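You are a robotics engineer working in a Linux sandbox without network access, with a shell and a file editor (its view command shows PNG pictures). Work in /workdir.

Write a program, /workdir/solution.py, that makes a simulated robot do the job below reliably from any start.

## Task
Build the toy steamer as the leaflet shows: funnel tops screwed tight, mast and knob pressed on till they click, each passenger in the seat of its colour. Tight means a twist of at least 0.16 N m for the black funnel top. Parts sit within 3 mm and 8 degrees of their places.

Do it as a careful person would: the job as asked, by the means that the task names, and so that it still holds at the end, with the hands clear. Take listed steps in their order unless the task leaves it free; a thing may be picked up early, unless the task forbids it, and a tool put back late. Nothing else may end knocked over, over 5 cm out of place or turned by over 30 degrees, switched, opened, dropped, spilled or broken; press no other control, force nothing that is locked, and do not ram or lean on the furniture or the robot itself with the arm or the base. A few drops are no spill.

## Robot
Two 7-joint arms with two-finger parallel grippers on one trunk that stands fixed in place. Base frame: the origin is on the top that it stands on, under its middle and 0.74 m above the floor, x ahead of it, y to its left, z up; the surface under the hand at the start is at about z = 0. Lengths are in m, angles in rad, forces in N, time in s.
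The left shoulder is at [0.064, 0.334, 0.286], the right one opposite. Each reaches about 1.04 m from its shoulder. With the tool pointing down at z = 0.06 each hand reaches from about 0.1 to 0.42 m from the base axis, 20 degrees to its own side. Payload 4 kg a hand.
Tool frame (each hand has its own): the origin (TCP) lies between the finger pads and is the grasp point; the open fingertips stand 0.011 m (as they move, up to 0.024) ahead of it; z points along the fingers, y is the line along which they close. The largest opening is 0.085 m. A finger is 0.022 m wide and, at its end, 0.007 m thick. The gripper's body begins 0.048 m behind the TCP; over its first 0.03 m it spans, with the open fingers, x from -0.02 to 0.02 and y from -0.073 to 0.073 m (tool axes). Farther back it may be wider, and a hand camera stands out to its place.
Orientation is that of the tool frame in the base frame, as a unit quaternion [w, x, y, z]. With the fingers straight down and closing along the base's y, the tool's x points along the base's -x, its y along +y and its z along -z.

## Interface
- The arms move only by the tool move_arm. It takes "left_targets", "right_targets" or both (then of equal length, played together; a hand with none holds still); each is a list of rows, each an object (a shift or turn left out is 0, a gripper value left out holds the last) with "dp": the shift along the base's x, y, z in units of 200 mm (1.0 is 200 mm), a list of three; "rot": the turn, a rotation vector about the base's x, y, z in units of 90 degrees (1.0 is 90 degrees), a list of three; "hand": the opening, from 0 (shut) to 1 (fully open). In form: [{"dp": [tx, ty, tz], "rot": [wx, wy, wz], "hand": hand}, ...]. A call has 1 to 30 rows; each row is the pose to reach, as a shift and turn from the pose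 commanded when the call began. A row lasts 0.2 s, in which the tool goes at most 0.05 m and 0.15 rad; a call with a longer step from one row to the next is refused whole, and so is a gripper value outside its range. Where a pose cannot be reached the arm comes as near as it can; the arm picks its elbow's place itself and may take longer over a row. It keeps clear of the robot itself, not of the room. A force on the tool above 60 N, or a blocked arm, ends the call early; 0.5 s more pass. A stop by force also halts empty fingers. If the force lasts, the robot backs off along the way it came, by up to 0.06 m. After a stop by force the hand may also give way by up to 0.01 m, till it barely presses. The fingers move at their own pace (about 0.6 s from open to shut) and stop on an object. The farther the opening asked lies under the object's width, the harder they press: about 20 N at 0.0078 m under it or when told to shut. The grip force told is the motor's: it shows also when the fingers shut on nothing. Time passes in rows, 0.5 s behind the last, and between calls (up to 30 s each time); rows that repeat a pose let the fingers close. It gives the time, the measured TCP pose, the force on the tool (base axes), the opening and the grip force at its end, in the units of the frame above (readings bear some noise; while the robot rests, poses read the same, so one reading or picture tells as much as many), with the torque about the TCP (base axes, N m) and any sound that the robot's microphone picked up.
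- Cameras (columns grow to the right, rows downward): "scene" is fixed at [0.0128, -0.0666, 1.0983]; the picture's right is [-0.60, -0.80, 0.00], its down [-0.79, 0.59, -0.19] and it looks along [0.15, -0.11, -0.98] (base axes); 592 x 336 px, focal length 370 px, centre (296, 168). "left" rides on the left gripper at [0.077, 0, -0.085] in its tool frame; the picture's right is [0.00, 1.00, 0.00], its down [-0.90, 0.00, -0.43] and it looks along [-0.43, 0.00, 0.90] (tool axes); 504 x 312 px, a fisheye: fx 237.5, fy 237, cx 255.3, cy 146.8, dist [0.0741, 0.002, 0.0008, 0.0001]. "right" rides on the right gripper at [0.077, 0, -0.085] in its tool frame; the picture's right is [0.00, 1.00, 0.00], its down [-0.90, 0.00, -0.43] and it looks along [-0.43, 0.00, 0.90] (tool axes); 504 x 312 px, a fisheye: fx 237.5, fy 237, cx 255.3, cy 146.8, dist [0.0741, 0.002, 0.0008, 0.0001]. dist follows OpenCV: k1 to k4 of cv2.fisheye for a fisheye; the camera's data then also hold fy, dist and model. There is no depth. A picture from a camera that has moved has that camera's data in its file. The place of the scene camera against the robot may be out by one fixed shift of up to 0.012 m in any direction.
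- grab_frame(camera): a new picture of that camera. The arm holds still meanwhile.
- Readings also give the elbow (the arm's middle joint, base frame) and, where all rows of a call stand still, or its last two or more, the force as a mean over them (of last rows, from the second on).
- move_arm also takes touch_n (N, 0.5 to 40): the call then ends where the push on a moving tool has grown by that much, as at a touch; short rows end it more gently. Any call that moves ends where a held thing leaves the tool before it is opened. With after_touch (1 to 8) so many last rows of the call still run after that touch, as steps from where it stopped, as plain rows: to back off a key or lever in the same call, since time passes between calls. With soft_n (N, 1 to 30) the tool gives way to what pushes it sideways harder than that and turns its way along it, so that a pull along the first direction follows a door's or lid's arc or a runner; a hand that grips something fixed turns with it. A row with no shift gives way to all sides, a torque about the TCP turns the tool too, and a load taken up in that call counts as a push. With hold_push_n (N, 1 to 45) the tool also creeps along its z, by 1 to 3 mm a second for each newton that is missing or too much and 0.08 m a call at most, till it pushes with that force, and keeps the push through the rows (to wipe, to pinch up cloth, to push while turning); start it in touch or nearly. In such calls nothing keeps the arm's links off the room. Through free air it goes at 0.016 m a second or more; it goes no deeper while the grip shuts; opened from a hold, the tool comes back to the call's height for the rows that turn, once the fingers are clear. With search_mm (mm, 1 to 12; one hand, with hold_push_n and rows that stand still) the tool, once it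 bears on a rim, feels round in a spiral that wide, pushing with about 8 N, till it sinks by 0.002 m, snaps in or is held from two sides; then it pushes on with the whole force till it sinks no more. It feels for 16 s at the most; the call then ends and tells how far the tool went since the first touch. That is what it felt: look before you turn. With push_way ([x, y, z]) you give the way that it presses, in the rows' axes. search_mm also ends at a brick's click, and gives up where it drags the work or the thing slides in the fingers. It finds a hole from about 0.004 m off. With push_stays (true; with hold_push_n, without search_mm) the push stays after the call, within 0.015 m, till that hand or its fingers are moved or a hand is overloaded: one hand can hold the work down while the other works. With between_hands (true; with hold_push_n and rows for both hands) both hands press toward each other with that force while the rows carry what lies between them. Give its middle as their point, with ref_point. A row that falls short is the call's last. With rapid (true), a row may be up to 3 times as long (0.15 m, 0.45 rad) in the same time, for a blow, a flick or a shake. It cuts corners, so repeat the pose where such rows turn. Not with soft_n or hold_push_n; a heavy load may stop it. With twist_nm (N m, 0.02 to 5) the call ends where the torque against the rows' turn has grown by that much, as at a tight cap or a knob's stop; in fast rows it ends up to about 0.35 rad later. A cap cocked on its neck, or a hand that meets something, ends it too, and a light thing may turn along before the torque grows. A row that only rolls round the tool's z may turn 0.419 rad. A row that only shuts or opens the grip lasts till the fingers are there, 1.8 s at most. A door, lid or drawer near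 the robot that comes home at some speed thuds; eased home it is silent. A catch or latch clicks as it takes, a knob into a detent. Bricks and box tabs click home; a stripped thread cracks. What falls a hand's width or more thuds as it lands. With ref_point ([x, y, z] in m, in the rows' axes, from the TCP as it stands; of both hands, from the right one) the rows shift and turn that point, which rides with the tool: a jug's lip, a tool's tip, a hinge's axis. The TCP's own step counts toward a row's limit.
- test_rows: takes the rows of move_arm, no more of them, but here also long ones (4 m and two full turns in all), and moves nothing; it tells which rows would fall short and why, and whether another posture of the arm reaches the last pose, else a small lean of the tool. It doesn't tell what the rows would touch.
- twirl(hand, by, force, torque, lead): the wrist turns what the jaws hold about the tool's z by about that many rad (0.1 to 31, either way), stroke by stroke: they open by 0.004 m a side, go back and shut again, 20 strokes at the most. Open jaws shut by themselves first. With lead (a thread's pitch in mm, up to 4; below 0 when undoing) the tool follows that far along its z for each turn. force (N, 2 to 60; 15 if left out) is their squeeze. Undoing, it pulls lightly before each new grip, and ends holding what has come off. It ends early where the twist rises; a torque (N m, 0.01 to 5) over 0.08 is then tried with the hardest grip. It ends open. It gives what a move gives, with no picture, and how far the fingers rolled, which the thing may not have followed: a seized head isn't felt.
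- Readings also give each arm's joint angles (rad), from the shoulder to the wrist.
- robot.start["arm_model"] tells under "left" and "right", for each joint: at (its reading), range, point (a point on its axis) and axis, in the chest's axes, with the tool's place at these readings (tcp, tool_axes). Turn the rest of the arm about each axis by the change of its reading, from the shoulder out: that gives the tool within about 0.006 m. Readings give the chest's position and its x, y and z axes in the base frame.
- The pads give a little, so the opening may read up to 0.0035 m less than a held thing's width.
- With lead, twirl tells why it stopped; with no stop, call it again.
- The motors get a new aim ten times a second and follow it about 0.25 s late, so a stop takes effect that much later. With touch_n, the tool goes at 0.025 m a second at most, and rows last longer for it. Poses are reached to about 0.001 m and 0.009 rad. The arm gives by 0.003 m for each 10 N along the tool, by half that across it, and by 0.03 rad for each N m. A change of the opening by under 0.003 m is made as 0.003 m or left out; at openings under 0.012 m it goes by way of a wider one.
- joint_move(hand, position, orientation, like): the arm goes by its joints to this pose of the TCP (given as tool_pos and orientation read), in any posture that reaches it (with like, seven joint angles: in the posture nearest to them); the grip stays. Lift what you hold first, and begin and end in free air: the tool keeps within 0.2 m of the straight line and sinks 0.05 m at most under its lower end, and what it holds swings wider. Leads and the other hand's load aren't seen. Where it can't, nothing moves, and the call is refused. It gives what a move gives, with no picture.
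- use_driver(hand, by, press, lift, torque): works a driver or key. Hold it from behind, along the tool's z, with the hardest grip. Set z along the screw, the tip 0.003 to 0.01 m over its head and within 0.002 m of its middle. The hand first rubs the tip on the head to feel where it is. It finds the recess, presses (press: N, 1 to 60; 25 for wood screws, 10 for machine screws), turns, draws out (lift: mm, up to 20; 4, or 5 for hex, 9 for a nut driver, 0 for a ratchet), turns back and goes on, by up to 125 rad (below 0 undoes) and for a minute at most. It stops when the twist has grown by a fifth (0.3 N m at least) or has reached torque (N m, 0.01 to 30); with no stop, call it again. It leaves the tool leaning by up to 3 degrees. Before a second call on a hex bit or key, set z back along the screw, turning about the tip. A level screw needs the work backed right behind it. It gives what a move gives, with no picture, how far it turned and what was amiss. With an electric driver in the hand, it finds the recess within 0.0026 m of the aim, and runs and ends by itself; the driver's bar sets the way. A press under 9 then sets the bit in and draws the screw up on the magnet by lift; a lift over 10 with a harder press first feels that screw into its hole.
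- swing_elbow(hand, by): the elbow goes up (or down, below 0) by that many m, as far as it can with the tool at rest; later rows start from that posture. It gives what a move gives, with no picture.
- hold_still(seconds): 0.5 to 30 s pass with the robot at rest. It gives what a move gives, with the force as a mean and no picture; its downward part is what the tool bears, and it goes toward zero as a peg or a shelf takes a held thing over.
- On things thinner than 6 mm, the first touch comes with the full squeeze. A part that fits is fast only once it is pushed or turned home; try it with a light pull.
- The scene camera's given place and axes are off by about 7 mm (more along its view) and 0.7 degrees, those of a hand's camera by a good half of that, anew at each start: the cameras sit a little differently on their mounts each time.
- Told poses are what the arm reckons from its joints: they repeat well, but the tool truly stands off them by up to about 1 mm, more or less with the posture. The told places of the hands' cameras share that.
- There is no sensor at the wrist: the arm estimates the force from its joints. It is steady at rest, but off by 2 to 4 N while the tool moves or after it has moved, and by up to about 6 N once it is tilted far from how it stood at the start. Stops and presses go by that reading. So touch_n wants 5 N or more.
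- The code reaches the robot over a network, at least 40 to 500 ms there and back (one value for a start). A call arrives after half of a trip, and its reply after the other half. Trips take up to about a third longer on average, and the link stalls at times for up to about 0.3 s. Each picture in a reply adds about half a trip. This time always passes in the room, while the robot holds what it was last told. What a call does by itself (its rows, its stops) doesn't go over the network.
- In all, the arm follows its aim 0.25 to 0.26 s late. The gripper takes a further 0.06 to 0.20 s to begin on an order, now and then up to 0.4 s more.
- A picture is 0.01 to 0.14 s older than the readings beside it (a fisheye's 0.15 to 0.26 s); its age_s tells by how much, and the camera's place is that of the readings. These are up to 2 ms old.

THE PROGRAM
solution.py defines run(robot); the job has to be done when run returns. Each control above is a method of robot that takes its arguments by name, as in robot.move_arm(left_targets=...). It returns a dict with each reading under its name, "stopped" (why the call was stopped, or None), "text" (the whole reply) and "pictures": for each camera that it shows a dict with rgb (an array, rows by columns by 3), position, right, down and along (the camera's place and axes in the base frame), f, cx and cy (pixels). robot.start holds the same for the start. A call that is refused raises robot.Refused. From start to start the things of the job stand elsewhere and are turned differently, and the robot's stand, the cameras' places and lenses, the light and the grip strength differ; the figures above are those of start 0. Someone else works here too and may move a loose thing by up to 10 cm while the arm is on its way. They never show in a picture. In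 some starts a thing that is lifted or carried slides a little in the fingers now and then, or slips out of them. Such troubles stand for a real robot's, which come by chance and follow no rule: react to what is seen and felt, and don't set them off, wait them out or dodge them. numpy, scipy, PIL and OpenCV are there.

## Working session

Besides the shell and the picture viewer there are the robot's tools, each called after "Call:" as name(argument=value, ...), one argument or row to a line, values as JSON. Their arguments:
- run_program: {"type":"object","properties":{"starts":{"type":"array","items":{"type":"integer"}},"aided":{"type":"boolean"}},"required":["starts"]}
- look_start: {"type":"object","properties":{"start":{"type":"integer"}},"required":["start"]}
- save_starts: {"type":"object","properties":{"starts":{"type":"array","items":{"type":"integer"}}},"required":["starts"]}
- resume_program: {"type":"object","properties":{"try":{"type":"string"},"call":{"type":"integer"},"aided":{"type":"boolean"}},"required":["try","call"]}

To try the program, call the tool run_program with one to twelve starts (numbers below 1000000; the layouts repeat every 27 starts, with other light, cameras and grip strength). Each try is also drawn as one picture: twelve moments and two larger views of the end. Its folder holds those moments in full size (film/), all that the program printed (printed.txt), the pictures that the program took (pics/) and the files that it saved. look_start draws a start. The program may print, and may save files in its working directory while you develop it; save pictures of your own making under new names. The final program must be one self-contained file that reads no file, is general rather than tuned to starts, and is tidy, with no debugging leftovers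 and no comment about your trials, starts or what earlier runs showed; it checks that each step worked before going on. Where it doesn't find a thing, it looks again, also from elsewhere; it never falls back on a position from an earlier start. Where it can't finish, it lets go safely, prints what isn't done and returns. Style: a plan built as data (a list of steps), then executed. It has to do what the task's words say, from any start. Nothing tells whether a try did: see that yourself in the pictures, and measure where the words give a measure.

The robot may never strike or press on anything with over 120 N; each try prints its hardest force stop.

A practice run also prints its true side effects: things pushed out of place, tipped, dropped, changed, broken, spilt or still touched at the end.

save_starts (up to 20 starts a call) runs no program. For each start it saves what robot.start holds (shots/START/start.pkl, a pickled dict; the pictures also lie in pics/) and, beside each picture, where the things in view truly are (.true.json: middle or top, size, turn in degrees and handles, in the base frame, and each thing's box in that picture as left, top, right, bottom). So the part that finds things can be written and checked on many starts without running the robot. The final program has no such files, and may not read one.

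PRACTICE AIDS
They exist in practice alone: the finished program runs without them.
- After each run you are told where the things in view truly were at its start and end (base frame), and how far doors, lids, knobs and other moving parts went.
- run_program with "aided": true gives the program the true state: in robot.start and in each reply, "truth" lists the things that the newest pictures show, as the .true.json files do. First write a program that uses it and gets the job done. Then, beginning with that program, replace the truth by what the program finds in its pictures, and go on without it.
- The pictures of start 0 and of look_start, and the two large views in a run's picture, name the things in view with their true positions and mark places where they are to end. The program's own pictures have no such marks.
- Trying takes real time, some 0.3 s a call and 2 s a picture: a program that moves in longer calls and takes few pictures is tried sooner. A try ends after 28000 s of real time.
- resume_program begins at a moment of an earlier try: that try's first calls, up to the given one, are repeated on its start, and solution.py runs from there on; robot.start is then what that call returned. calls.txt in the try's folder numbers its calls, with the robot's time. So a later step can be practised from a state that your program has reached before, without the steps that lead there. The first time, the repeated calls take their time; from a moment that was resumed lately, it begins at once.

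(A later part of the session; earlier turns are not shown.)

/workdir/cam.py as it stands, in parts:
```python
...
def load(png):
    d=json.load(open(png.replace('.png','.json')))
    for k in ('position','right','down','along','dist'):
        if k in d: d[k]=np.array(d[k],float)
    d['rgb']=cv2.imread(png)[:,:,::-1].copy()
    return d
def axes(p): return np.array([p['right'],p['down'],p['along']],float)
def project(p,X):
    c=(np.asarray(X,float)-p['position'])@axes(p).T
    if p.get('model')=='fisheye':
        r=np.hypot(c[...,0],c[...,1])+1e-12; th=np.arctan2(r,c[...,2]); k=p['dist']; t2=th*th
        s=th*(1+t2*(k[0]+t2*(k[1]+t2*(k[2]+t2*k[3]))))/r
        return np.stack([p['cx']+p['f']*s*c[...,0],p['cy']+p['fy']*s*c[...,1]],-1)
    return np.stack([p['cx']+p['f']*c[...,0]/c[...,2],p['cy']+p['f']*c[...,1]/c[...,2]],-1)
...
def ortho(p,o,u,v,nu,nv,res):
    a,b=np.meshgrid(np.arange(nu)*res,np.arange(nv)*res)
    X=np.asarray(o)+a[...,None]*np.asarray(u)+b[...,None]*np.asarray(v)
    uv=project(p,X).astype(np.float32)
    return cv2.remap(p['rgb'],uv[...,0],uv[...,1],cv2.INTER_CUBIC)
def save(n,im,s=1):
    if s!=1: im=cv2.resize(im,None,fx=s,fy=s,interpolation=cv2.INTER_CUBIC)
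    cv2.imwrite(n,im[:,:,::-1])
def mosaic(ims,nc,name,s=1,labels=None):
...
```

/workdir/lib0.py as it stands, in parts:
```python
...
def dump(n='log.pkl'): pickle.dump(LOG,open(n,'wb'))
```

View /workdir/v/a.png

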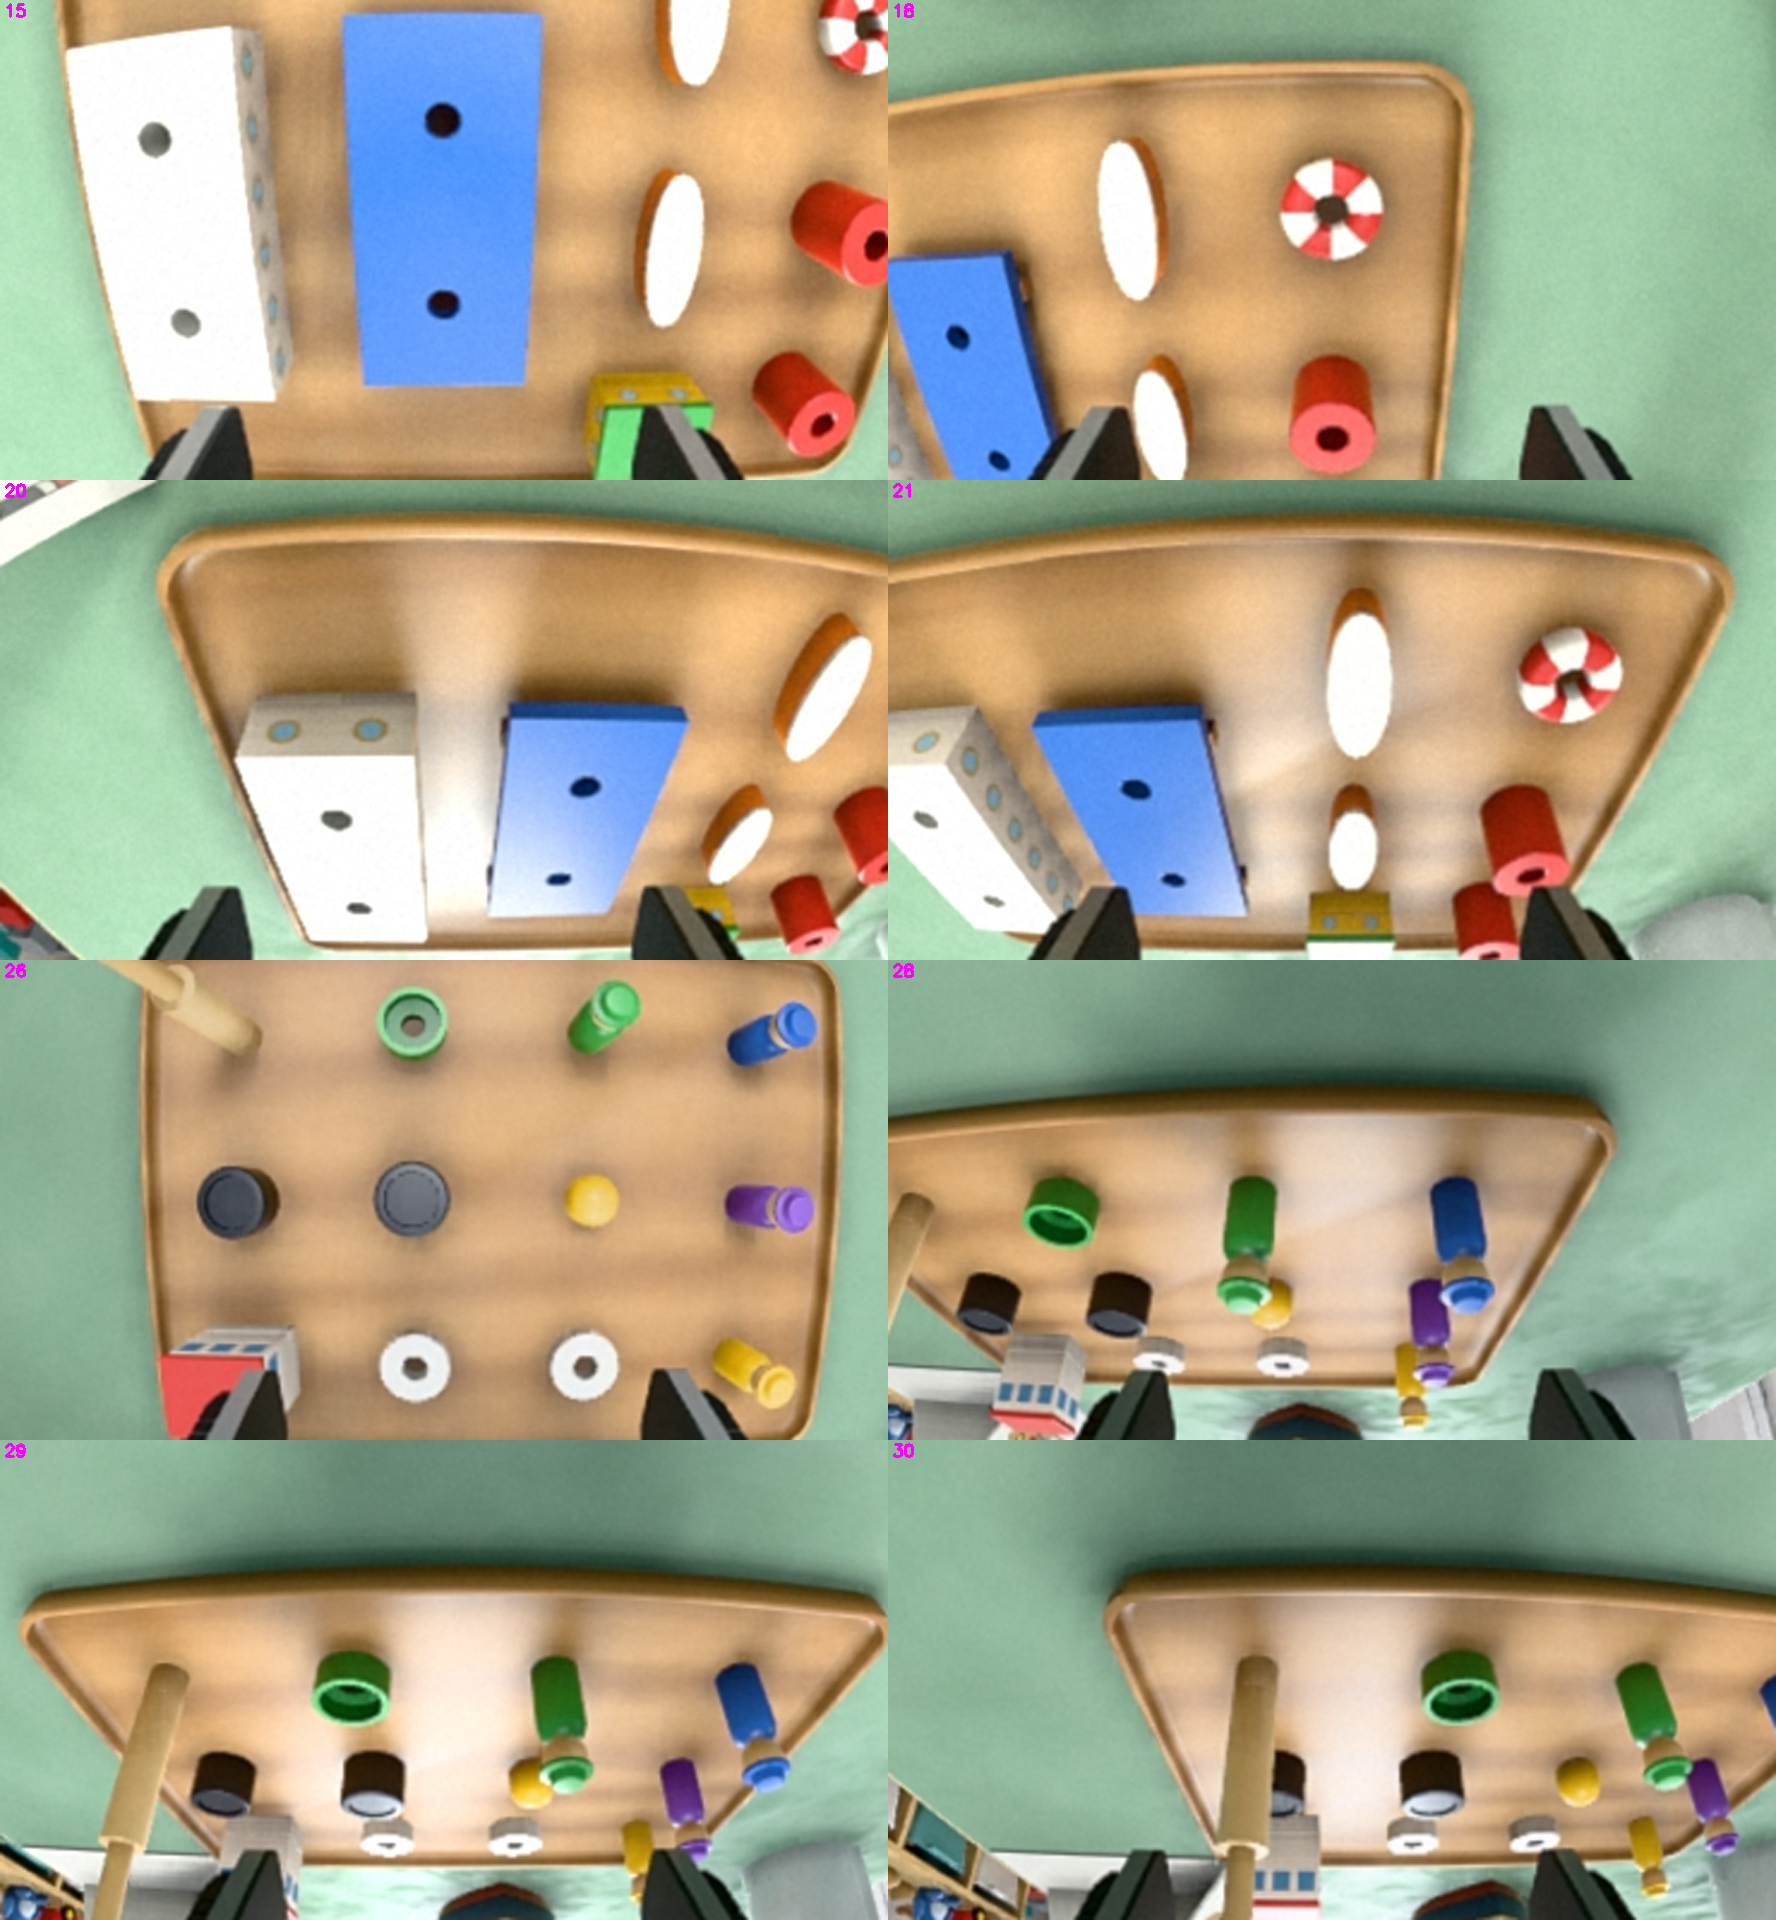

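```bash
cd /workdir
cat > meas.py <<'E'
from cam import *
import pickle
from scipy.spatial.transform import Rotation as Rot
from scipy.optimize import least_squares
from scipy.ndimage import map_coordinates
def rq(q): return Rot.from_quat([q[1],q[2],q[3],q[0]])
def fixcam(p,m):
    A=axes(p); q=dict(p)
    q['position']=p['position']+A.T@m[:3]
    B=Rot.from_rotvec(m[3:6]).as_matrix()@A
    q['right'],q['down'],q['along']=B
    if len(m)>6:
        q['f']=p['f']*(1+m[6]);q['fy']=p['fy']*(1+m[6]);q['cx']=p['cx']+m[7]*1000;q['cy']=p['cy']+m[8]*1000
    return q
def free(uv): return (uv[:,0]>20)&(uv[:,0]<484)&(uv[:,1]>4)&((uv[:,1]<172)|((np.abs(uv[:,0]-255)<70)&(uv[:,1]<270)))
def edges(img,uv,n,reach,mode=None):
    s=np.arange(-reach-1,reach+1.01,0.25)
    t=np.stack([-n[:,1],n[:,0]],1)
    pr=0
    for k in (-1,0,1):
        P=(uv[:,None]+s[None,:,None]*n[:,None]+k*t[:,None]).astype(np.float32)
        pr=pr+cv2.remap(img,P[...,0],P[...,1],cv2.INTER_CUBIC)/3
    g=np.linalg.norm(pr[:,6:]-pr[:,:-6],axis=2)/1.5; ss=s[3:-3]
    k=np.argmax(g[:,1:-1]*np.exp(-0.5*(ss[1:-1]/(reach))**2),1)+1;i=np.arange(len(uv))
    for _ in range(4):
        k=np.clip(k+(g[i,k+1]>g[i,k]).astype(int)-(g[i,k-1]>g[i,k]),1,len(ss)-2)
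    a,b,c=g[i,k-1],g[i,k],g[i,k+1]
    ok=(b>=a)&(b>=c)
    off=ss[k]+0.25*np.clip(0.5*(a-c)/(a-2*b+c-1e-9),-1,1)
    return off,b*ok
def circ(cx,cy,z,r,n=32,a0=0,a1=2*np.pi):
    a=a0+(np.arange(n)+.5)*(a1-a0)/n
    return np.stack([cx+r*np.cos(a),cy+r*np.sin(a),np.full(n,z)],1),np.stack([-np.sin(a),np.cos(a),0*a],1)
def cat(L): return np.vstack([l[0] for l in L]),np.vstack([l[1] for l in L])
def solve(views,model,x0,sig,reaches,gmin=8,verbose=True):
    """model(x,i)->(pic,X,T)"""
    x=np.array(x0,float);sig=np.array(sig,float);x0=x.copy()
    for reach in reaches:
        obs=[]
        for i in views:
            p,X,T=model(x,i);uv=project(p,X);t=project(p,X+1e-4*T)-uv;t/=np.linalg.norm(t,axis=1)[:,None]+1e-12
            n=np.stack([t[:,1],-t[:,0]],1)
            off,g=edges(p['rgb'].astype(np.float32),uv,n,reach)
            ok=free(uv)&(g>gmin)&((X-p['position'])@p['along']>0.02)
            obs.append((i,ok,(uv+n*off[:,None])[ok],n[ok]))
        def res(y,parts=False):
            r=[]
            for i,ok,m,n in obs:
                p,X,T=model(y*sig,i);r.append(((project(p,X[ok])-m)*n).sum(1))
            return r if parts else np.concatenate(r+[0.1*(y-x0/sig)])
        s=least_squares(res,x/sig,loss='cauchy',f_scale=max(0.3,reach/5),max_nfev=15);x=s.x*sig
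        if verbose: print(reach,len(s.fun),np.median(np.abs(s.fun)).round(3))
    if verbose: print([round(float(np.median(np.abs(r))),2) if len(r) else None for r in res(x/sig,True)])
    return x
L=pickle.load(open('runs/005_start25/log.pkl','rb'))
E
cat > m1.py <<'E'
from meas import *
np.set_printoptions(precision=2,suppress=True,linewidth=170)
# seats by colour first
def seats(p):
    hsv=cv2.cvtColor(p['rgb'],cv2.COLOR_RGB2HSV).astype(int);out=[]
    for (x,y),(h0,h1,s0) in zip([(0.343,-0.213),(0.257,-0.213),(0.343,-0.049),(0.257,-0.049)],[(20,32,150),(45,75,110),(95,120,110),(125,150,90)]):
        uv=project(p,np.array([x,y,0.046]));yy,xx=np.mgrid[:312,:504]
        m=(hsv[...,0]>=h0)&(hsv[...,0]<=h1)&(hsv[...,1]>s0)&(np.hypot(xx-uv[0],yy-uv[1])<24)
        if m.sum()>60 and free(uv[None])[0] and uv[1]>18 and uv[1]<158:
            c,r=cv2.minEnclosingCircle(np.stack([xx[m],yy[m]],1).astype(np.float32));out.append(((x,y),np.array(c)))
    return out
V=list(range(0,11))+list(range(31,37))
O={i:seats(L[i]['pic']) for i in V}
def cam(x,i): return fixcam(L[i]['pic'],x[:6] if L[i]['hand']=='left' else x[6:12])
def r(x):
    return np.concatenate([project(cam(x,i),np.array([a,b,0.044]))-c for i in V for (a,b),c in O[i]]+[x*30])
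s=least_squares(r,np.zeros(12),loss='soft_l1');print(s.x*1000,np.median(np.abs(s.fun)))
def model(x,i):
    hx,hy,ha,uf,ua,v,z,ro,ri=x[12:]
    C=[]
    for u in (uf,ua):
        for w in (v,-v):
            cx=hx+w*np.cos(ha)+u*np.sin(ha);cy=hy-u*np.cos(ha)+w*np.sin(ha)
            p=cam(x,i);a=np.arctan2(cy-p['position'][1],cx-p['position'][0])
            C+=[circ(cx,cy,z,ro,16,a-1.7,a+1.7),circ(cx,cy,z,ri,16,a+np.pi-1.7,a+np.pi+1.7)]
    return (cam(x,i),)+cat(C)
x=solve(V,model,list(s.x)+[0.3,-0.15,0,0.063,-0.101,0.043,0.048,0.0125,0.0098],[.01]*12+[.001,1e-5,.01]+[.005]*6,[2.5,2,1.5,1.2,1.2])
print(x*1000);np.save('cal25.npy',x)
for z in (0.040,):
    ims=[ortho(cam(x,i),[0.37,-0.335,z],[0,1,0],[-1,0,0],1850,700,0.0002) for i in (9,31,34)]
    mosaic(ims,1,'v/a.png')
E
python3 m1.py
```

```text
[  1.25   2.97  -0.72   4.76   1.48  -1.87   2.55   5.96  -7.69 -17.    20.16  10.33] 0.6206747758511995
2.5 1768 0.665
2 1797 0.584
1.5 1750 0.496
1.2 1603 0.408
1.2 1606 0.364
[0.4, 0.37, 0.23, 0.32, 0.43, 0.39, 0.36, 0.37, 0.35, 0.37, 0.43, 0.53, 0.34, 0.32, 0.35, 0.41, 0.41]
[   3.      3.02   -0.94    6.66    7.89   -6.3    -3.58    1.45   -9.97    1.21    4.39   -2.79  301.1  -150.      1.74   63.11 -101.23   42.35   49.     12.03   12.19]
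```

```bash
cd /workdir; cat > m2.py <<'E'
from meas import *
x=np.load('cal25.npy')
def cam(x,i): return fixcam(L[i]['pic'],x[:6] if L[i]['hand']=='left' else x[6:12])
ims=[]
for i in (0,1,2,3,7,9,31,33,36):
    im=ortho(cam(x,i),[0.343+0.02,-0.049-0.02,0.049],[0,1,0],[-1,0,0],200,200,0.0002)
    cv2.circle(im,(100,100),60,(255,0,0),1);ims.append(im)
for i in (0,1,2,3,7,9,31,33,36):
    im=ortho(cam(x,i),[0.257+0.02,-0.213-0.02,0.049],[0,1,0],[-1,0,0],200,200,0.0002)
    cv2.circle(im,(100,100),60,(255,0,0),1);ims.append(im)
mosaic(ims,9,'v/a.png')
E
python3 m2.py
```

```text
(no output)
```

View /workdir/v/a.png

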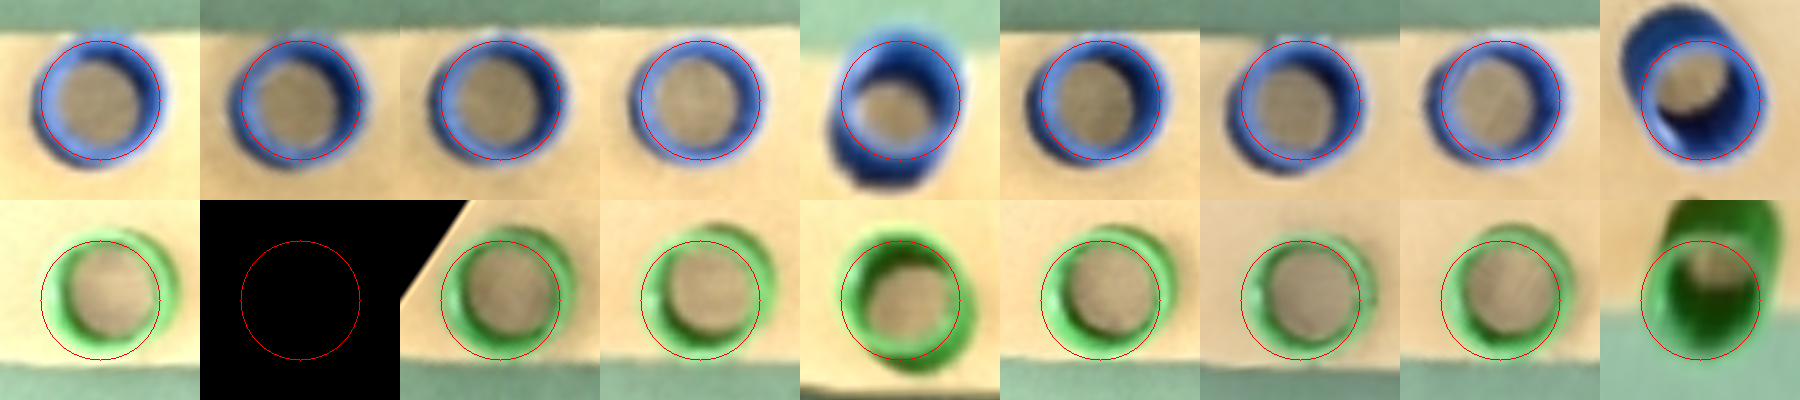

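```bash
cd /workdir; cat > m2.py <<'E'
from meas import *
x=np.load('cal25.npy')
def cam(x,i): return fixcam(L[i]['pic'],x[:6] if L[i]['hand']=='left' else x[6:12])
ims=[]
for i in (9,3):
    im=ortho(cam(x,i),[0.37,-0.335,0.042],[0,1,0],[-1,0,0],1850,700,0.0002)
    for u in range(-170,180,10):
        px=int((185-u)*5); cv2.line(im,(px,0),(px,10),(255,0,0),1); 
        if u%20==0: cv2.putText(im,str(u),(px-12,25),0,0.45,(255,0,0),1)
    ims.append(im)
mosaic(ims,1,'v/a.png')
E
python3 m2.py
```

```text
(no output)
```

View /workdir/v/a.png

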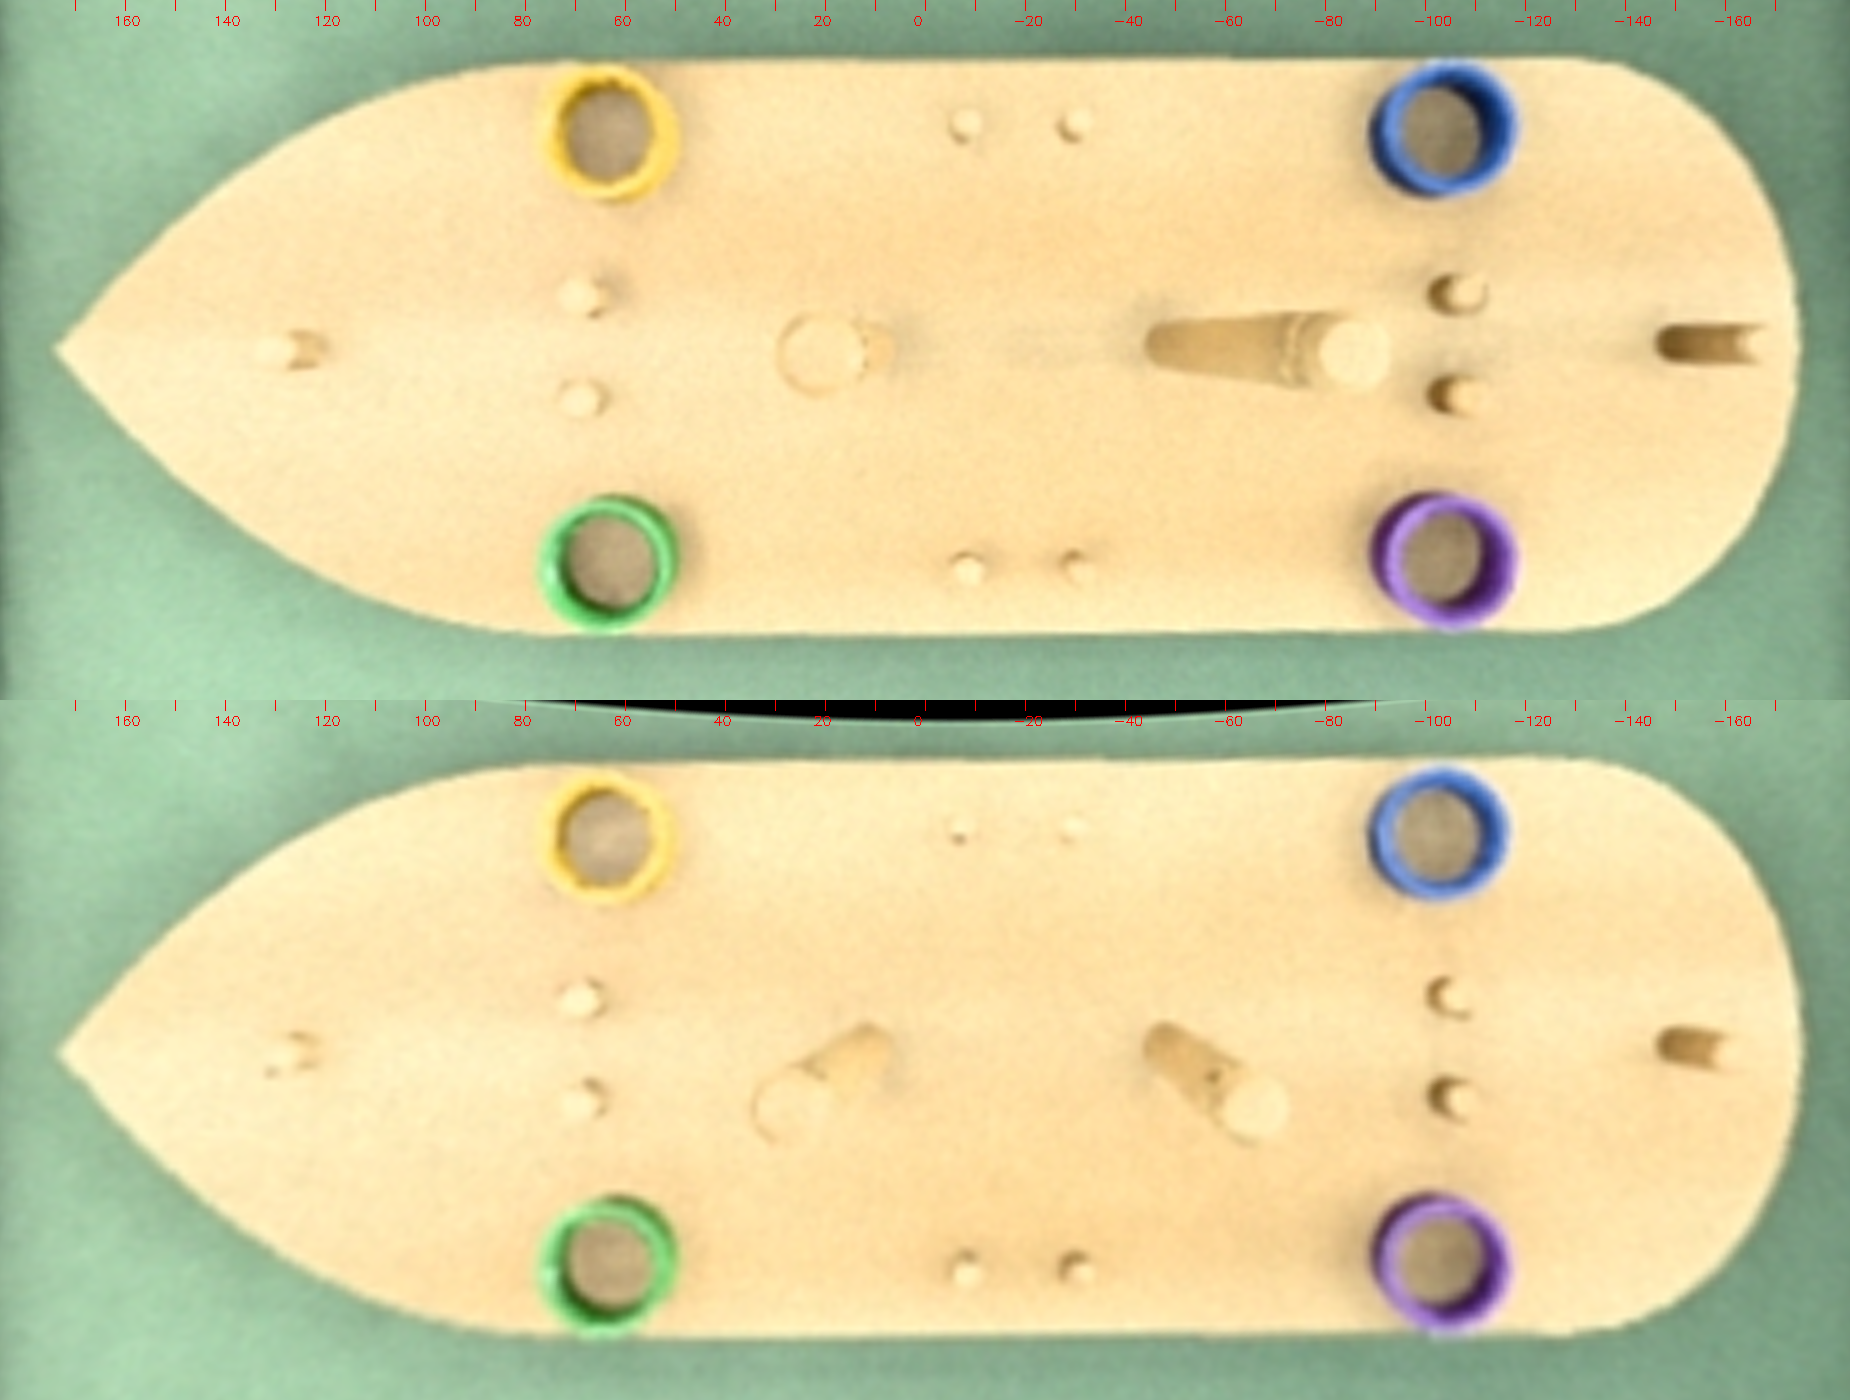

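```bash
cd /workdir; python3 - <<'E'
s=open('meas.py').read()
s=s.replace("""    g=np.linalg.norm(pr[:,6:]-pr[:,:-6],axis=2)/1.5; ss=s[3:-3]
""","""    d=(pr[:,6:]-pr[:,:-6])/1.5; ss=s[3:-3]
    g=np.linalg.norm(d,axis=2)
    if mode is not None:
        g=np.where(np.abs(mode).sum(1)[:,None]>0,-(d*mode[:,None]).sum(2),g)
""")
s=s.replace("p,X,T=model(x,i);uv=","p,X,T,W=model(x,i);uv=").replace("uv,n,reach)\n","uv,n,reach,W)\n").replace("p,X,T=model(y*sig,i)","p,X,T,W=model(y*sig,i)")
s=s.replace("n=np.stack([t[:,1],-t[:,0]],1)","n=np.stack([-t[:,1],t[:,0]],1)")
s=s.replace("def cat(L): return np.vstack([l[0] for l in L]),np.vstack([l[1] for l in L])","""def col(c,w):
    w=np.array(w,float);return c[0],c[1],np.tile(w/(np.linalg.norm(w)+1e-9),(len(c[0]),1))
def cat(L): return tuple(np.vstack([l[k] for l in L]) for k in range(3))""")
open('meas.py','w').write(s)
E
cat > m1.py <<'E'
from meas import *
np.set_printoptions(precision=2,suppress=True,linewidth=170)
V=list(range(0,11))+list(range(31,37))
def cam(x,i): return fixcam(L[i]['pic'],x[:6] if L[i]['hand']=='left' else x[6:12])
names='hx hy ha uf ua v z ro ri zd b us a ub tip pw se'.split()
def outline(b,us,a,ub,tip,pw,se):
    t=np.linspace(0,np.pi/2,16)[:-1]
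    P=[np.stack([us-a*np.cos(t)**(2/se),b*np.sin(t)**(2/se)],1),np.stack([np.linspace(us,ub,40)[:-1],np.full(39,b)],1)]
    t=np.linspace(0,1,25);P.append(np.stack([ub+(tip-ub)*t,b*(1-t**pw)],1))
    P=np.vstack(P);P=np.vstack([P,(P*[1,-1])[::-1][1:]])[::-1]
    return (P[1:]+P[:-1])/2,np.diff(P,axis=0)/np.linalg.norm(np.diff(P,axis=0),axis=1)[:,None]
SC=[(-.1,-.1,-1),(-1,-.2,-.5),(-1,-.6,.3),(-.5,-1,.3)]
def model(x,i):
    hx,hy,ha,uf,ua,v,z,ro,ri,zd=x[12:22];p=cam(x,i)
    M=np.array([[np.sin(ha),-np.cos(ha)],[np.cos(ha),np.sin(ha)]])
    C=[]
    for (u,w),c in zip([(uf,v),(uf,-v),(ua,v),(ua,-v)],SC):
        cx,cy=np.array([u,w])@M+[hx,hy]
        a=np.arctan2(cy-p['position'][1],cx-p['position'][0]);c=np.array(c)
        C+=[col(circ(cx,cy,z,ro,10,a-1.5,a+1.5),c),col(circ(cx,cy,zd,ro,10,a+np.pi-1.5,a+np.pi+1.5),c),col(circ(cx,cy,z,ri,6,a+np.pi-.9,a+np.pi+.9),-c),col(circ(cx,cy,zd,ri,6,a-.9,a+.9),-c)]
    P,T=outline(*x[22:])
    C.append(col((np.c_[P@M+[hx,hy],np.full(len(P),zd)],np.c_[T@M,np.zeros(len(P))]),(1,.3,0)))
    return (p,)+cat(C)
x0=np.load('cal25.npy')[:12]
x=solve(V,model,list(x0)+[0.3,-0.15,0,0.063,-0.103,0.043,0.049,0.013,0.0098,0.042,0.0575,-0.125,0.05,0.07,0.175,2,2],[.01]*12+[.001,1e-5,.01]+[.005]*7+[.005,.01,.01,.01,.005,.3,.3],[3,2,1.5,1.2,1.2])
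print(x[:12]*1000);print({n:round(v*1000,2) for n,v in zip(names,x[12:].tolist())});np.save('cal25b.npy',x)
E
time python3 m1.py
```

```text
3 4117 0.252
2 4134 0.241
1.5 4033 0.226
1.2 3929 0.215
1.2 3925 0.215
[0.2, 0.17, 0.18, 0.15, 0.18, 0.21, 0.2, 0.37, 0.16, 0.17, 0.16, 0.35, 0.23, 0.16, 0.45, 0.32, 0.25]
[  2.08   3.35  -0.31   4.01   3.72  -3.81  -4.49   2.51 -10.39  -2.15   1.24  -1.89]
{'hx': 300.48, 'hy': -150.0, 'ha': -1.17, 'uf': 62.25, 'ua': -101.89, 'v': 42.08, 'z': 47.36, 'ro': 12.73, 'ri': 9.33, 'zd': 40.69, 'b': 57.68, 'us': -127.75, 'a': 47.96, 'ub': 64.27, 'tip': 174.49, 'pw': 2356.96, 'se': 2026.56}
real	0m16.683s
user	0m21.593s
sys	0m0.060s
```

```bash
cd /workdir; cat > m3.py <<'E'
exec(open('m1.py').read().split("x0=np.load")[0])
xb=np.load('cal25b.npy')
model0=model
# intrinsics free
def cam(x,i):
    return fixcam(L[i]['pic'],np.r_[x[:6],EX[:3]] if L[i]['hand']=='left' else np.r_[x[6:12],EX[3:]])
def model1(x,i):
    global EX
    EX=x[29:];return model0(x[:29],i)
x=solve(V,model1,list(xb)+[0]*6,[.01]*12+[.001,1e-5,.01]+[.005]*7+[.005,.01,.01,.01,.005,.3,.3]+[.02,.005,.005]*2,[2,1.2,1.2])
print(x[:12]*1000,x[29:]*1000);print({n:round(v*1000,2) for n,v in zip(names,x[12:].tolist())})
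EX=np.zeros(6)
for i in V:
    def m2(y,i):
        z=xb.copy();z[12:15]+=y[:3];z[18]+=y[3];z[21]+=y[3];return model0(z,i)
    y=solve([i],m2,[0]*4,[.01]*4,[2,1.2],verbose=False)
    l=L[i];R=rq(l['rep'][l['hand']+'_orientation']);p=l['pic']
    print(i,y*1000,'mount',1000*R.inv().apply(p['position']-l['rep'][l['hand']+'_tool_pos']),R.inv().apply(p['along'])*1000,R.inv().apply(p['right'])*1000)
E
time python3 m3.py
```

```text
2 4136 0.238
1.2 3929 0.216
1.2 3932 0.214
[0.2, 0.16, 0.19, 0.16, 0.18, 0.21, 0.2, 0.36, 0.15, 0.17, 0.16, 0.34, 0.24, 0.16, 0.43, 0.31, 0.25]
[ 2.34  3.42 -1.    4.48  1.63 -3.96 -4.83  2.76 -8.91  1.69  3.76 -1.74] [ 1.96  0.71  0.13 -5.62 -0.86  1.06]
{'hx': 300.48, 'hy': -150.0, 'ha': -1.2, 'uf': 62.23, 'ua': -101.89, 'v': 42.08, 'z': 47.55, 'ro': 12.71, 'ri': 9.34, 'zd': 40.77, 'b': 57.69, 'us': -127.76, 'a': 47.98, 'ub': 64.17, 'tip': 174.45, 'pw': 2359.78, 'se': 2027.21}
0 [ 0.23 -0.06  0.7   0.15] mount [ 75.9   0.1 -85.5] [-430.2    0.6  902.7] [  -0.8 1000.    -1.1]
1 [-0.27 -0.1  -1.28  0.02] mount [ 76.42  -0.41 -85.57] [-430.12   -0.59  902.86] [  -0.12 1000.03    0.5 ]
2 [ 0.16  0.03 -0.38 -0.06] mount [ 77.2   -0.62 -85.6 ] [-432.02   -1.41  901.92] [ -1.72 999.98   0.67]
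3 [ 0.04 -0.1   0.11 -0.24] mount [ 77.67  -0.28 -85.44] [-430.01    0.92  902.84] [   0.1  1000.01   -0.9 ]
4 [ 0.2  -0.03  0.35 -0.08] mount [ 77.61   0.6  -85.89] [-429.92   -0.11  902.91] [  -1.07 1000.     -0.33]
5 [ 0.33  0.    0.99 -0.06] mount [ 77.89  -0.16 -85.21] [-430.14   -0.94  902.75] [  -1.19 1000.01    0.39]
6 [ 0.04  0.2  -0.88 -0.24] mount [ 76.57  -0.75 -85.72] [-429.86   -0.93  902.91] [  -2.69 1000.     -0.34]
7 [-0.07 -0.44 -1.84  0.77] mount [ 75.48   0.21 -85.63] [-428.72    0.02  903.41] [  -1.7  1000.     -0.89]
8 [ 0.07 -0.03  0.24  0.15] mount [ 76.28   0.42 -85.55] [-430.91   -0.43  902.43] [  -1.37 1000.     -0.14]
9 [ 0.08 -0.01  0.34 -0.05] mount [ 76.4    0.22 -85.63] [-430.91   -0.23  902.43] [  -1.42 1000.     -0.45]
10 [ 0.08 -0.12  0.32  0.19] mount [ 76.09   0.22 -85.59] [-431.     -0.43  902.41] [  -1.28 1000.     -0.12]
31 [-0.5   0.21 -1.58 -0.31] mount [ 76.53   0.36 -84.35] [-429.9    -0.38  902.86] [  -1.   1000.01   -0.09]
32 [-0.38  0.44 -1.51 -0.52] mount [ 76.19  -0.07 -84.06] [-431.45    0.01  902.18] [  -0.75 1000.01   -0.34]
33 [-0.13  0.3  -1.57 -0.05] mount [ 76.54  -1.14 -84.37] [-430.86    1.02  902.46] [ -1.09 999.94  -1.6 ]
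34 [-0.7   0.15 -0.61 -0.32] mount [ 76.8  -0.7 -84.1] [-430.62    0.39  902.51] [   0.3  1000.02   -0.3 ]
35 [-0.37  0.31 -0.91 -0.12] mount [ 77.43   0.25 -84.08] [-430.72   -0.83  902.46] [  -1.22 1000.02    0.32]
36 [-0.12  0.24 -2.06 -0.22] mount [ 76.95  -0.43 -83.95] [-431.25   -2.76  902.18] [  -1.32 1000.      2.42]
real	0m14.220s
user	0m17.615s
sys	0m0.094s
```

```bash
cd /workdir; cat > m4.py <<'E'
from meas import *
np.set_printoptions(precision=2,suppress=True,linewidth=170)
for i,l in enumerate(L):
    if i%2: continue
    h=l['hand'];R=rq(l['rep'][h+'_orientation']);p=l['pic']
    a=np.radians(25.5);Mn=np.array([[0,1,0],[-np.cos(a),0,-np.sin(a)],[-np.sin(a),0,np.cos(a)]])
    dR=Rot.from_matrix(axes(p).T@Mn)*R.inv()
    print(i,h,np.array(l['rep'][h+'_tool_pos']),1000*(p['position']-l['rep'][h+'_tool_pos']-R.apply([0.077,0,-0.085])),dR.as_rotvec()*1000)
for s in range(0,30,3):
    st=pickle.load(open(f'shots/{s}/start.pkl','rb'))
    print(s,[1000*(st['pictures'][h]['position']-st[h+'_tool_pos']-rq(st[h+'_orientation']).apply([0.077,0,-0.085])) for h in('left','right')])
E
python3 m4.py
```

```text
0 left [ 0.35 -0.13  0.22] [1.1 0.1 0.5] [ 1.08  0.33 -0.81]
2 left [ 0.27 -0.09  0.22] [0.64 0.14 0.6 ] [ 1.79  0.19 -1.71]
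4 left [ 0.27 -0.17  0.22] [0.82 0.24 0.89] [ 0.38 -0.64 -1.07]
6 left [ 0.3  -0.1   0.21] [0.75 0.6  0.58] [-0.72 -0.41 -2.67]
8 left [ 0.36 -0.27  0.16] [0.8  0.42 0.42] [-0.09 -0.43 -1.37]
10 left [ 0.36 -0.04  0.16] [1.   0.22 0.42] [-0.1  -0.52 -1.27]
12 left [0.35 0.24 0.19] [0.83 0.24 0.57] [-0.07 -1.19 -1.65]
14 left [0.45 0.22 0.11] [0.78 0.3  0.9 ] [-0.91  0.57 -2.81]
16 left [0.29 0.15 0.11] [0.44 0.1  0.8 ] [-0.91 -2.07 -2.72]
18 left [0.23 0.15 0.11] [0.9 0.3 0.6] [-0.69  0.67  0.25]
20 left [0.42 0.12 0.1 ] [1.1  0.23 0.61] [ 0.96 -0.06 -0.5 ]
22 right [ 0.4  -0.49  0.22] [ 0.77  0.58 -0.75] [ 0.09  1.16 -1.7 ]
24 right [ 0.3  -0.49  0.22] [ 0.14  0.82 -1.21] [-0.04  0.67 -0.43]
26 right [ 0.36 -0.45  0.14] [ 0.27  0.45 -0.94] [ 0.4   1.75 -1.01]
28 right [ 0.27 -0.61  0.11] [ 0.52  0.92 -0.51] [-0.08  0.11  0.5 ]
30 right [ 0.42 -0.61  0.11] [ 0.62  1.12 -0.61] [ 0.36 -0.13  0.38]
32 right [ 0.33 -0.11  0.22] [ 0.47  0.66 -0.94] [ 1.07 -0.22 -0.74]
34 right [ 0.25 -0.15  0.22] [-0.2  0.7 -0.9] [-0.31  0.12  0.28]
36 right [ 0.39 -0.15  0.17] [-0.48  0.43 -0.93] [ 1.64  0.85 -2.21]
0 [array([ 0.6, -0.3,  0.3]), array([ 0.6, -0.1, -0.4])]
3 [array([-0.4,  0.1,  0.5]), array([-0.3, -0.4, -0.7])]
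6 [array([0.7 , 0.15, 0.2 ]), array([ 0.3 ,  0.47, -0.6 ])]
9 [array([-0.03, -0.4 ,  0.25]), array([ 1. , -0.2, -1.9])]
12 [array([ 0.8, -0.2,  0.3]), array([ 0.5,  0.3, -0.4])]
15 [array([0.6, 0.1, 0.1]), array([ 0.3,  0.2, -0.2])]
18 [array([-0.3 ,  0.77,  0.4 ]), array([-0.56, -0.14, -0.39])]
21 [array([-0.3, -0.7,  0.4]), array([ 0.33, -0.8 , -0.65])]
24 [array([ 0.1 , -0.65,  0.1 ]), array([ 0.57, -0.33, -0.25])]
27 [array([-0.6 ,  0.65,  0.5 ]), array([-0.6, -0.5, -0.6])]
```

```bash
cd /workdir; cat > m5.py <<'E'
exec(open('m1.py').read().split("x0=np.load")[0])
xb=np.load('cal25b.npy')
model0=model;cam0=cam
# per view camera in hull frame (u,v,z)
HC={}
for i in V+[37]:
    def m2(y,i):
        z=xb.copy();z[12:15]+=y[:3];z[18]+=y[3];z[21]+=y[3];return model0(z,i)
    y=solve([i],m2,[0]*4,[.01]*4,[2,1.2],verbose=False)
    hx,hy,ha=xb[12:15]+y[:3];M=np.array([[np.sin(ha),-np.cos(ha),0],[np.cos(ha),np.sin(ha),0],[0,0,1]])
    p=cam0(xb,i);q=dict(p);q['position']=M@(p['position']-[hx,hy,y[3]])
    for k in('right','down','along'):q[k]=M@p[k]
    HC[i]=q
pickle.dump(HC,open('hc.pkl','wb'))
ims=[]
for i,sg in((36,1),(7,-1)):
  for v,z0,z1 in ((0,0.03,0.145),):
    im=ortho(HC[i],[-0.17,v,z1],[1,0,0],[0,0,-1],1600,int((z1-z0)/0.0002),0.0002)
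    for u in range(-170,150,10):
        px=int((u+170)*5); cv2.line(im,(px,0),(px,10),(255,0,0),1); cv2.line(im,(px,im.shape[0]-12),(px,im.shape[0]),(255,0,0),1); 
        if u%20==0: cv2.putText(im,str(u),(px-12,25),0,0.45,(255,0,0),1)
    for z in range(30,145,5):
        py=int((z1*1000-z)*5)
        for px in (130,660,960,1400): cv2.line(im,(px,py),(px+10,py),(255,0,0),1);cv2.putText(im,str(z),(px+12,py+4),0,0.4,(255,0,0),1)
    ims.append(im)
mosaic(ims,1,'v/a.png')
E
time python3 m5.py
```

```text
real	0m1.546s
user	0m1.529s
sys	0m0.208s
```

View /workdir/v/a.png

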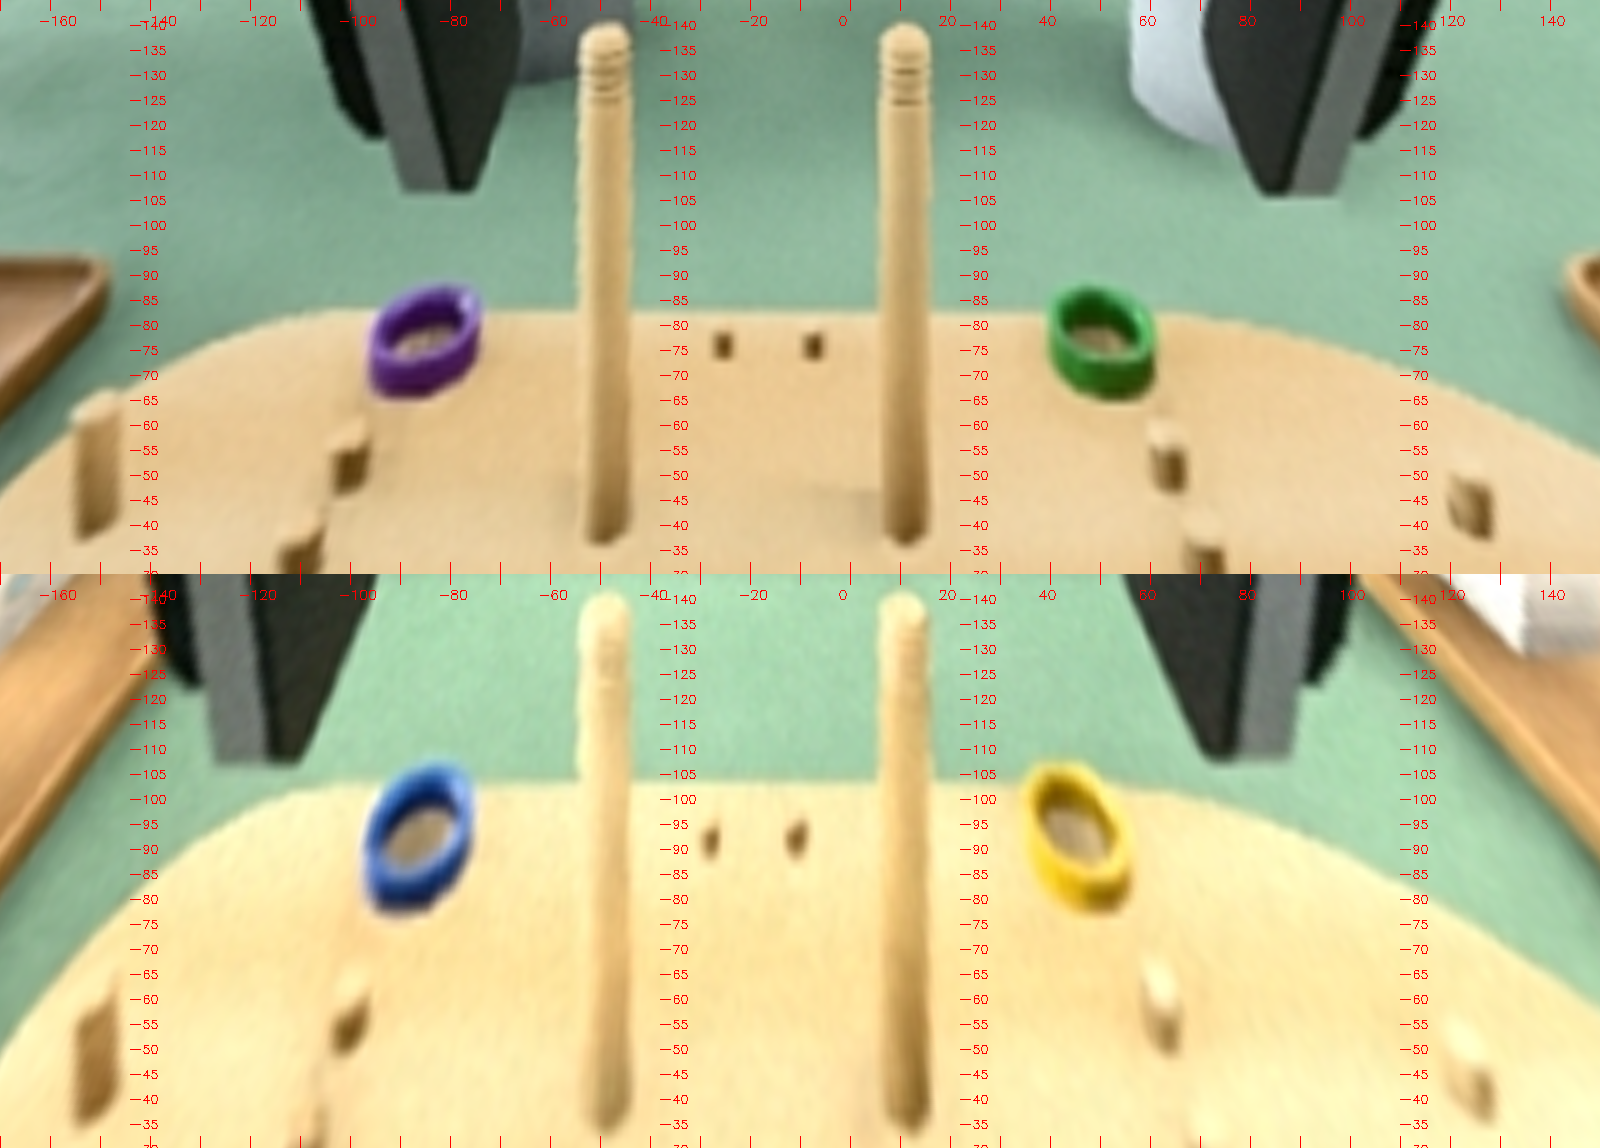

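```bash
cd /workdir; cat > m6.py <<'E'
from meas import *
xb=np.load('cal25b.npy')
def cam(i): return fixcam(L[i]['pic'],xb[:6] if L[i]['hand']=='left' else xb[6:12])
def grid(im,res,x0,y0,sy=-1,st=5):
    H,W=im.shape[:2]
    for k in range(-200,200,st):
        px=int(round((k-x0)/res));py=int(round((k-y0)/res*sy))
        if 0<=px<W: cv2.line(im,(px,H-8),(px,H),(255,0,255),1)
        if 0<=px<W and k%10==0: cv2.putText(im,str(k),(px-10,H-10),0,0.35,(255,0,255),1)
        if 0<=py<H: cv2.line(im,(0,py),(8,py),(255,0,255),1);cv2.putText(im,str(k),(10,py+4),0,0.35,(255,0,255),1)
    return im
def side(i,x,y,z1,z0=-10,w=22,res=0.15):
    p=cam(i);d=np.array([x,y,0])-p['position'];d[2]=0;d/=np.linalg.norm(d);r=np.array([d[1],-d[0],0])
    el=np.degrees(np.arctan2(p['position'][2]-z1/2000,np.hypot(x-p['position'][0],y-p['position'][1])));print(i,'elev',el)
    im=ortho(p,np.array([x,y,z1/1000])-r*w/1000,r,[0,0,-1],int(2*w/res),int((z1-z0)/res),res/1000)
    return grid(im,res,-w,z1)
def top(i,x,y,z,w=22,res=0.15):
    im=ortho(cam(i),[x+w/1000,y+w/1000,z],[0,-1,0],[-1,0,0],int(2*w/res),int(2*w/res),res/1000)
    return grid(im,res,-w,w)
A=[side(30,.452,-.567,135),side(0,.452,-.567,135),side(28,.304,-.567,65),side(30,.304,-.495,45),side(30,.378,-.567,45),side(30,.378,-.495,45)]
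B=[top(14,.455,.165,.035),top(15,.37,.165,.021),top(19,.225,.195,.039),top(26,.378,-.423,.017),top(26,.378,-.567,.021),top(18,.225,.123,.0105)]
H=max(a.shape[0] for a in A);A=[np.pad(a,((0,H-a.shape[0]),(0,0),(0,0))) for a in A]
im=np.hstack(A);im[H-293:,293*2:]=np.hstack(B[:4]);im[H-293*2:H-293,293*4:]=np.hstack(B[4:])
save('v/a.png',im)
E
python3 m6.py
```

```text
30 elev 24.112353795885696
0 elev 27.308714411467772
28 elev 33.263175325428925
30 elev 24.265404476234124
30 elev 35.124079563736984
30 elev 26.430213784465433
```

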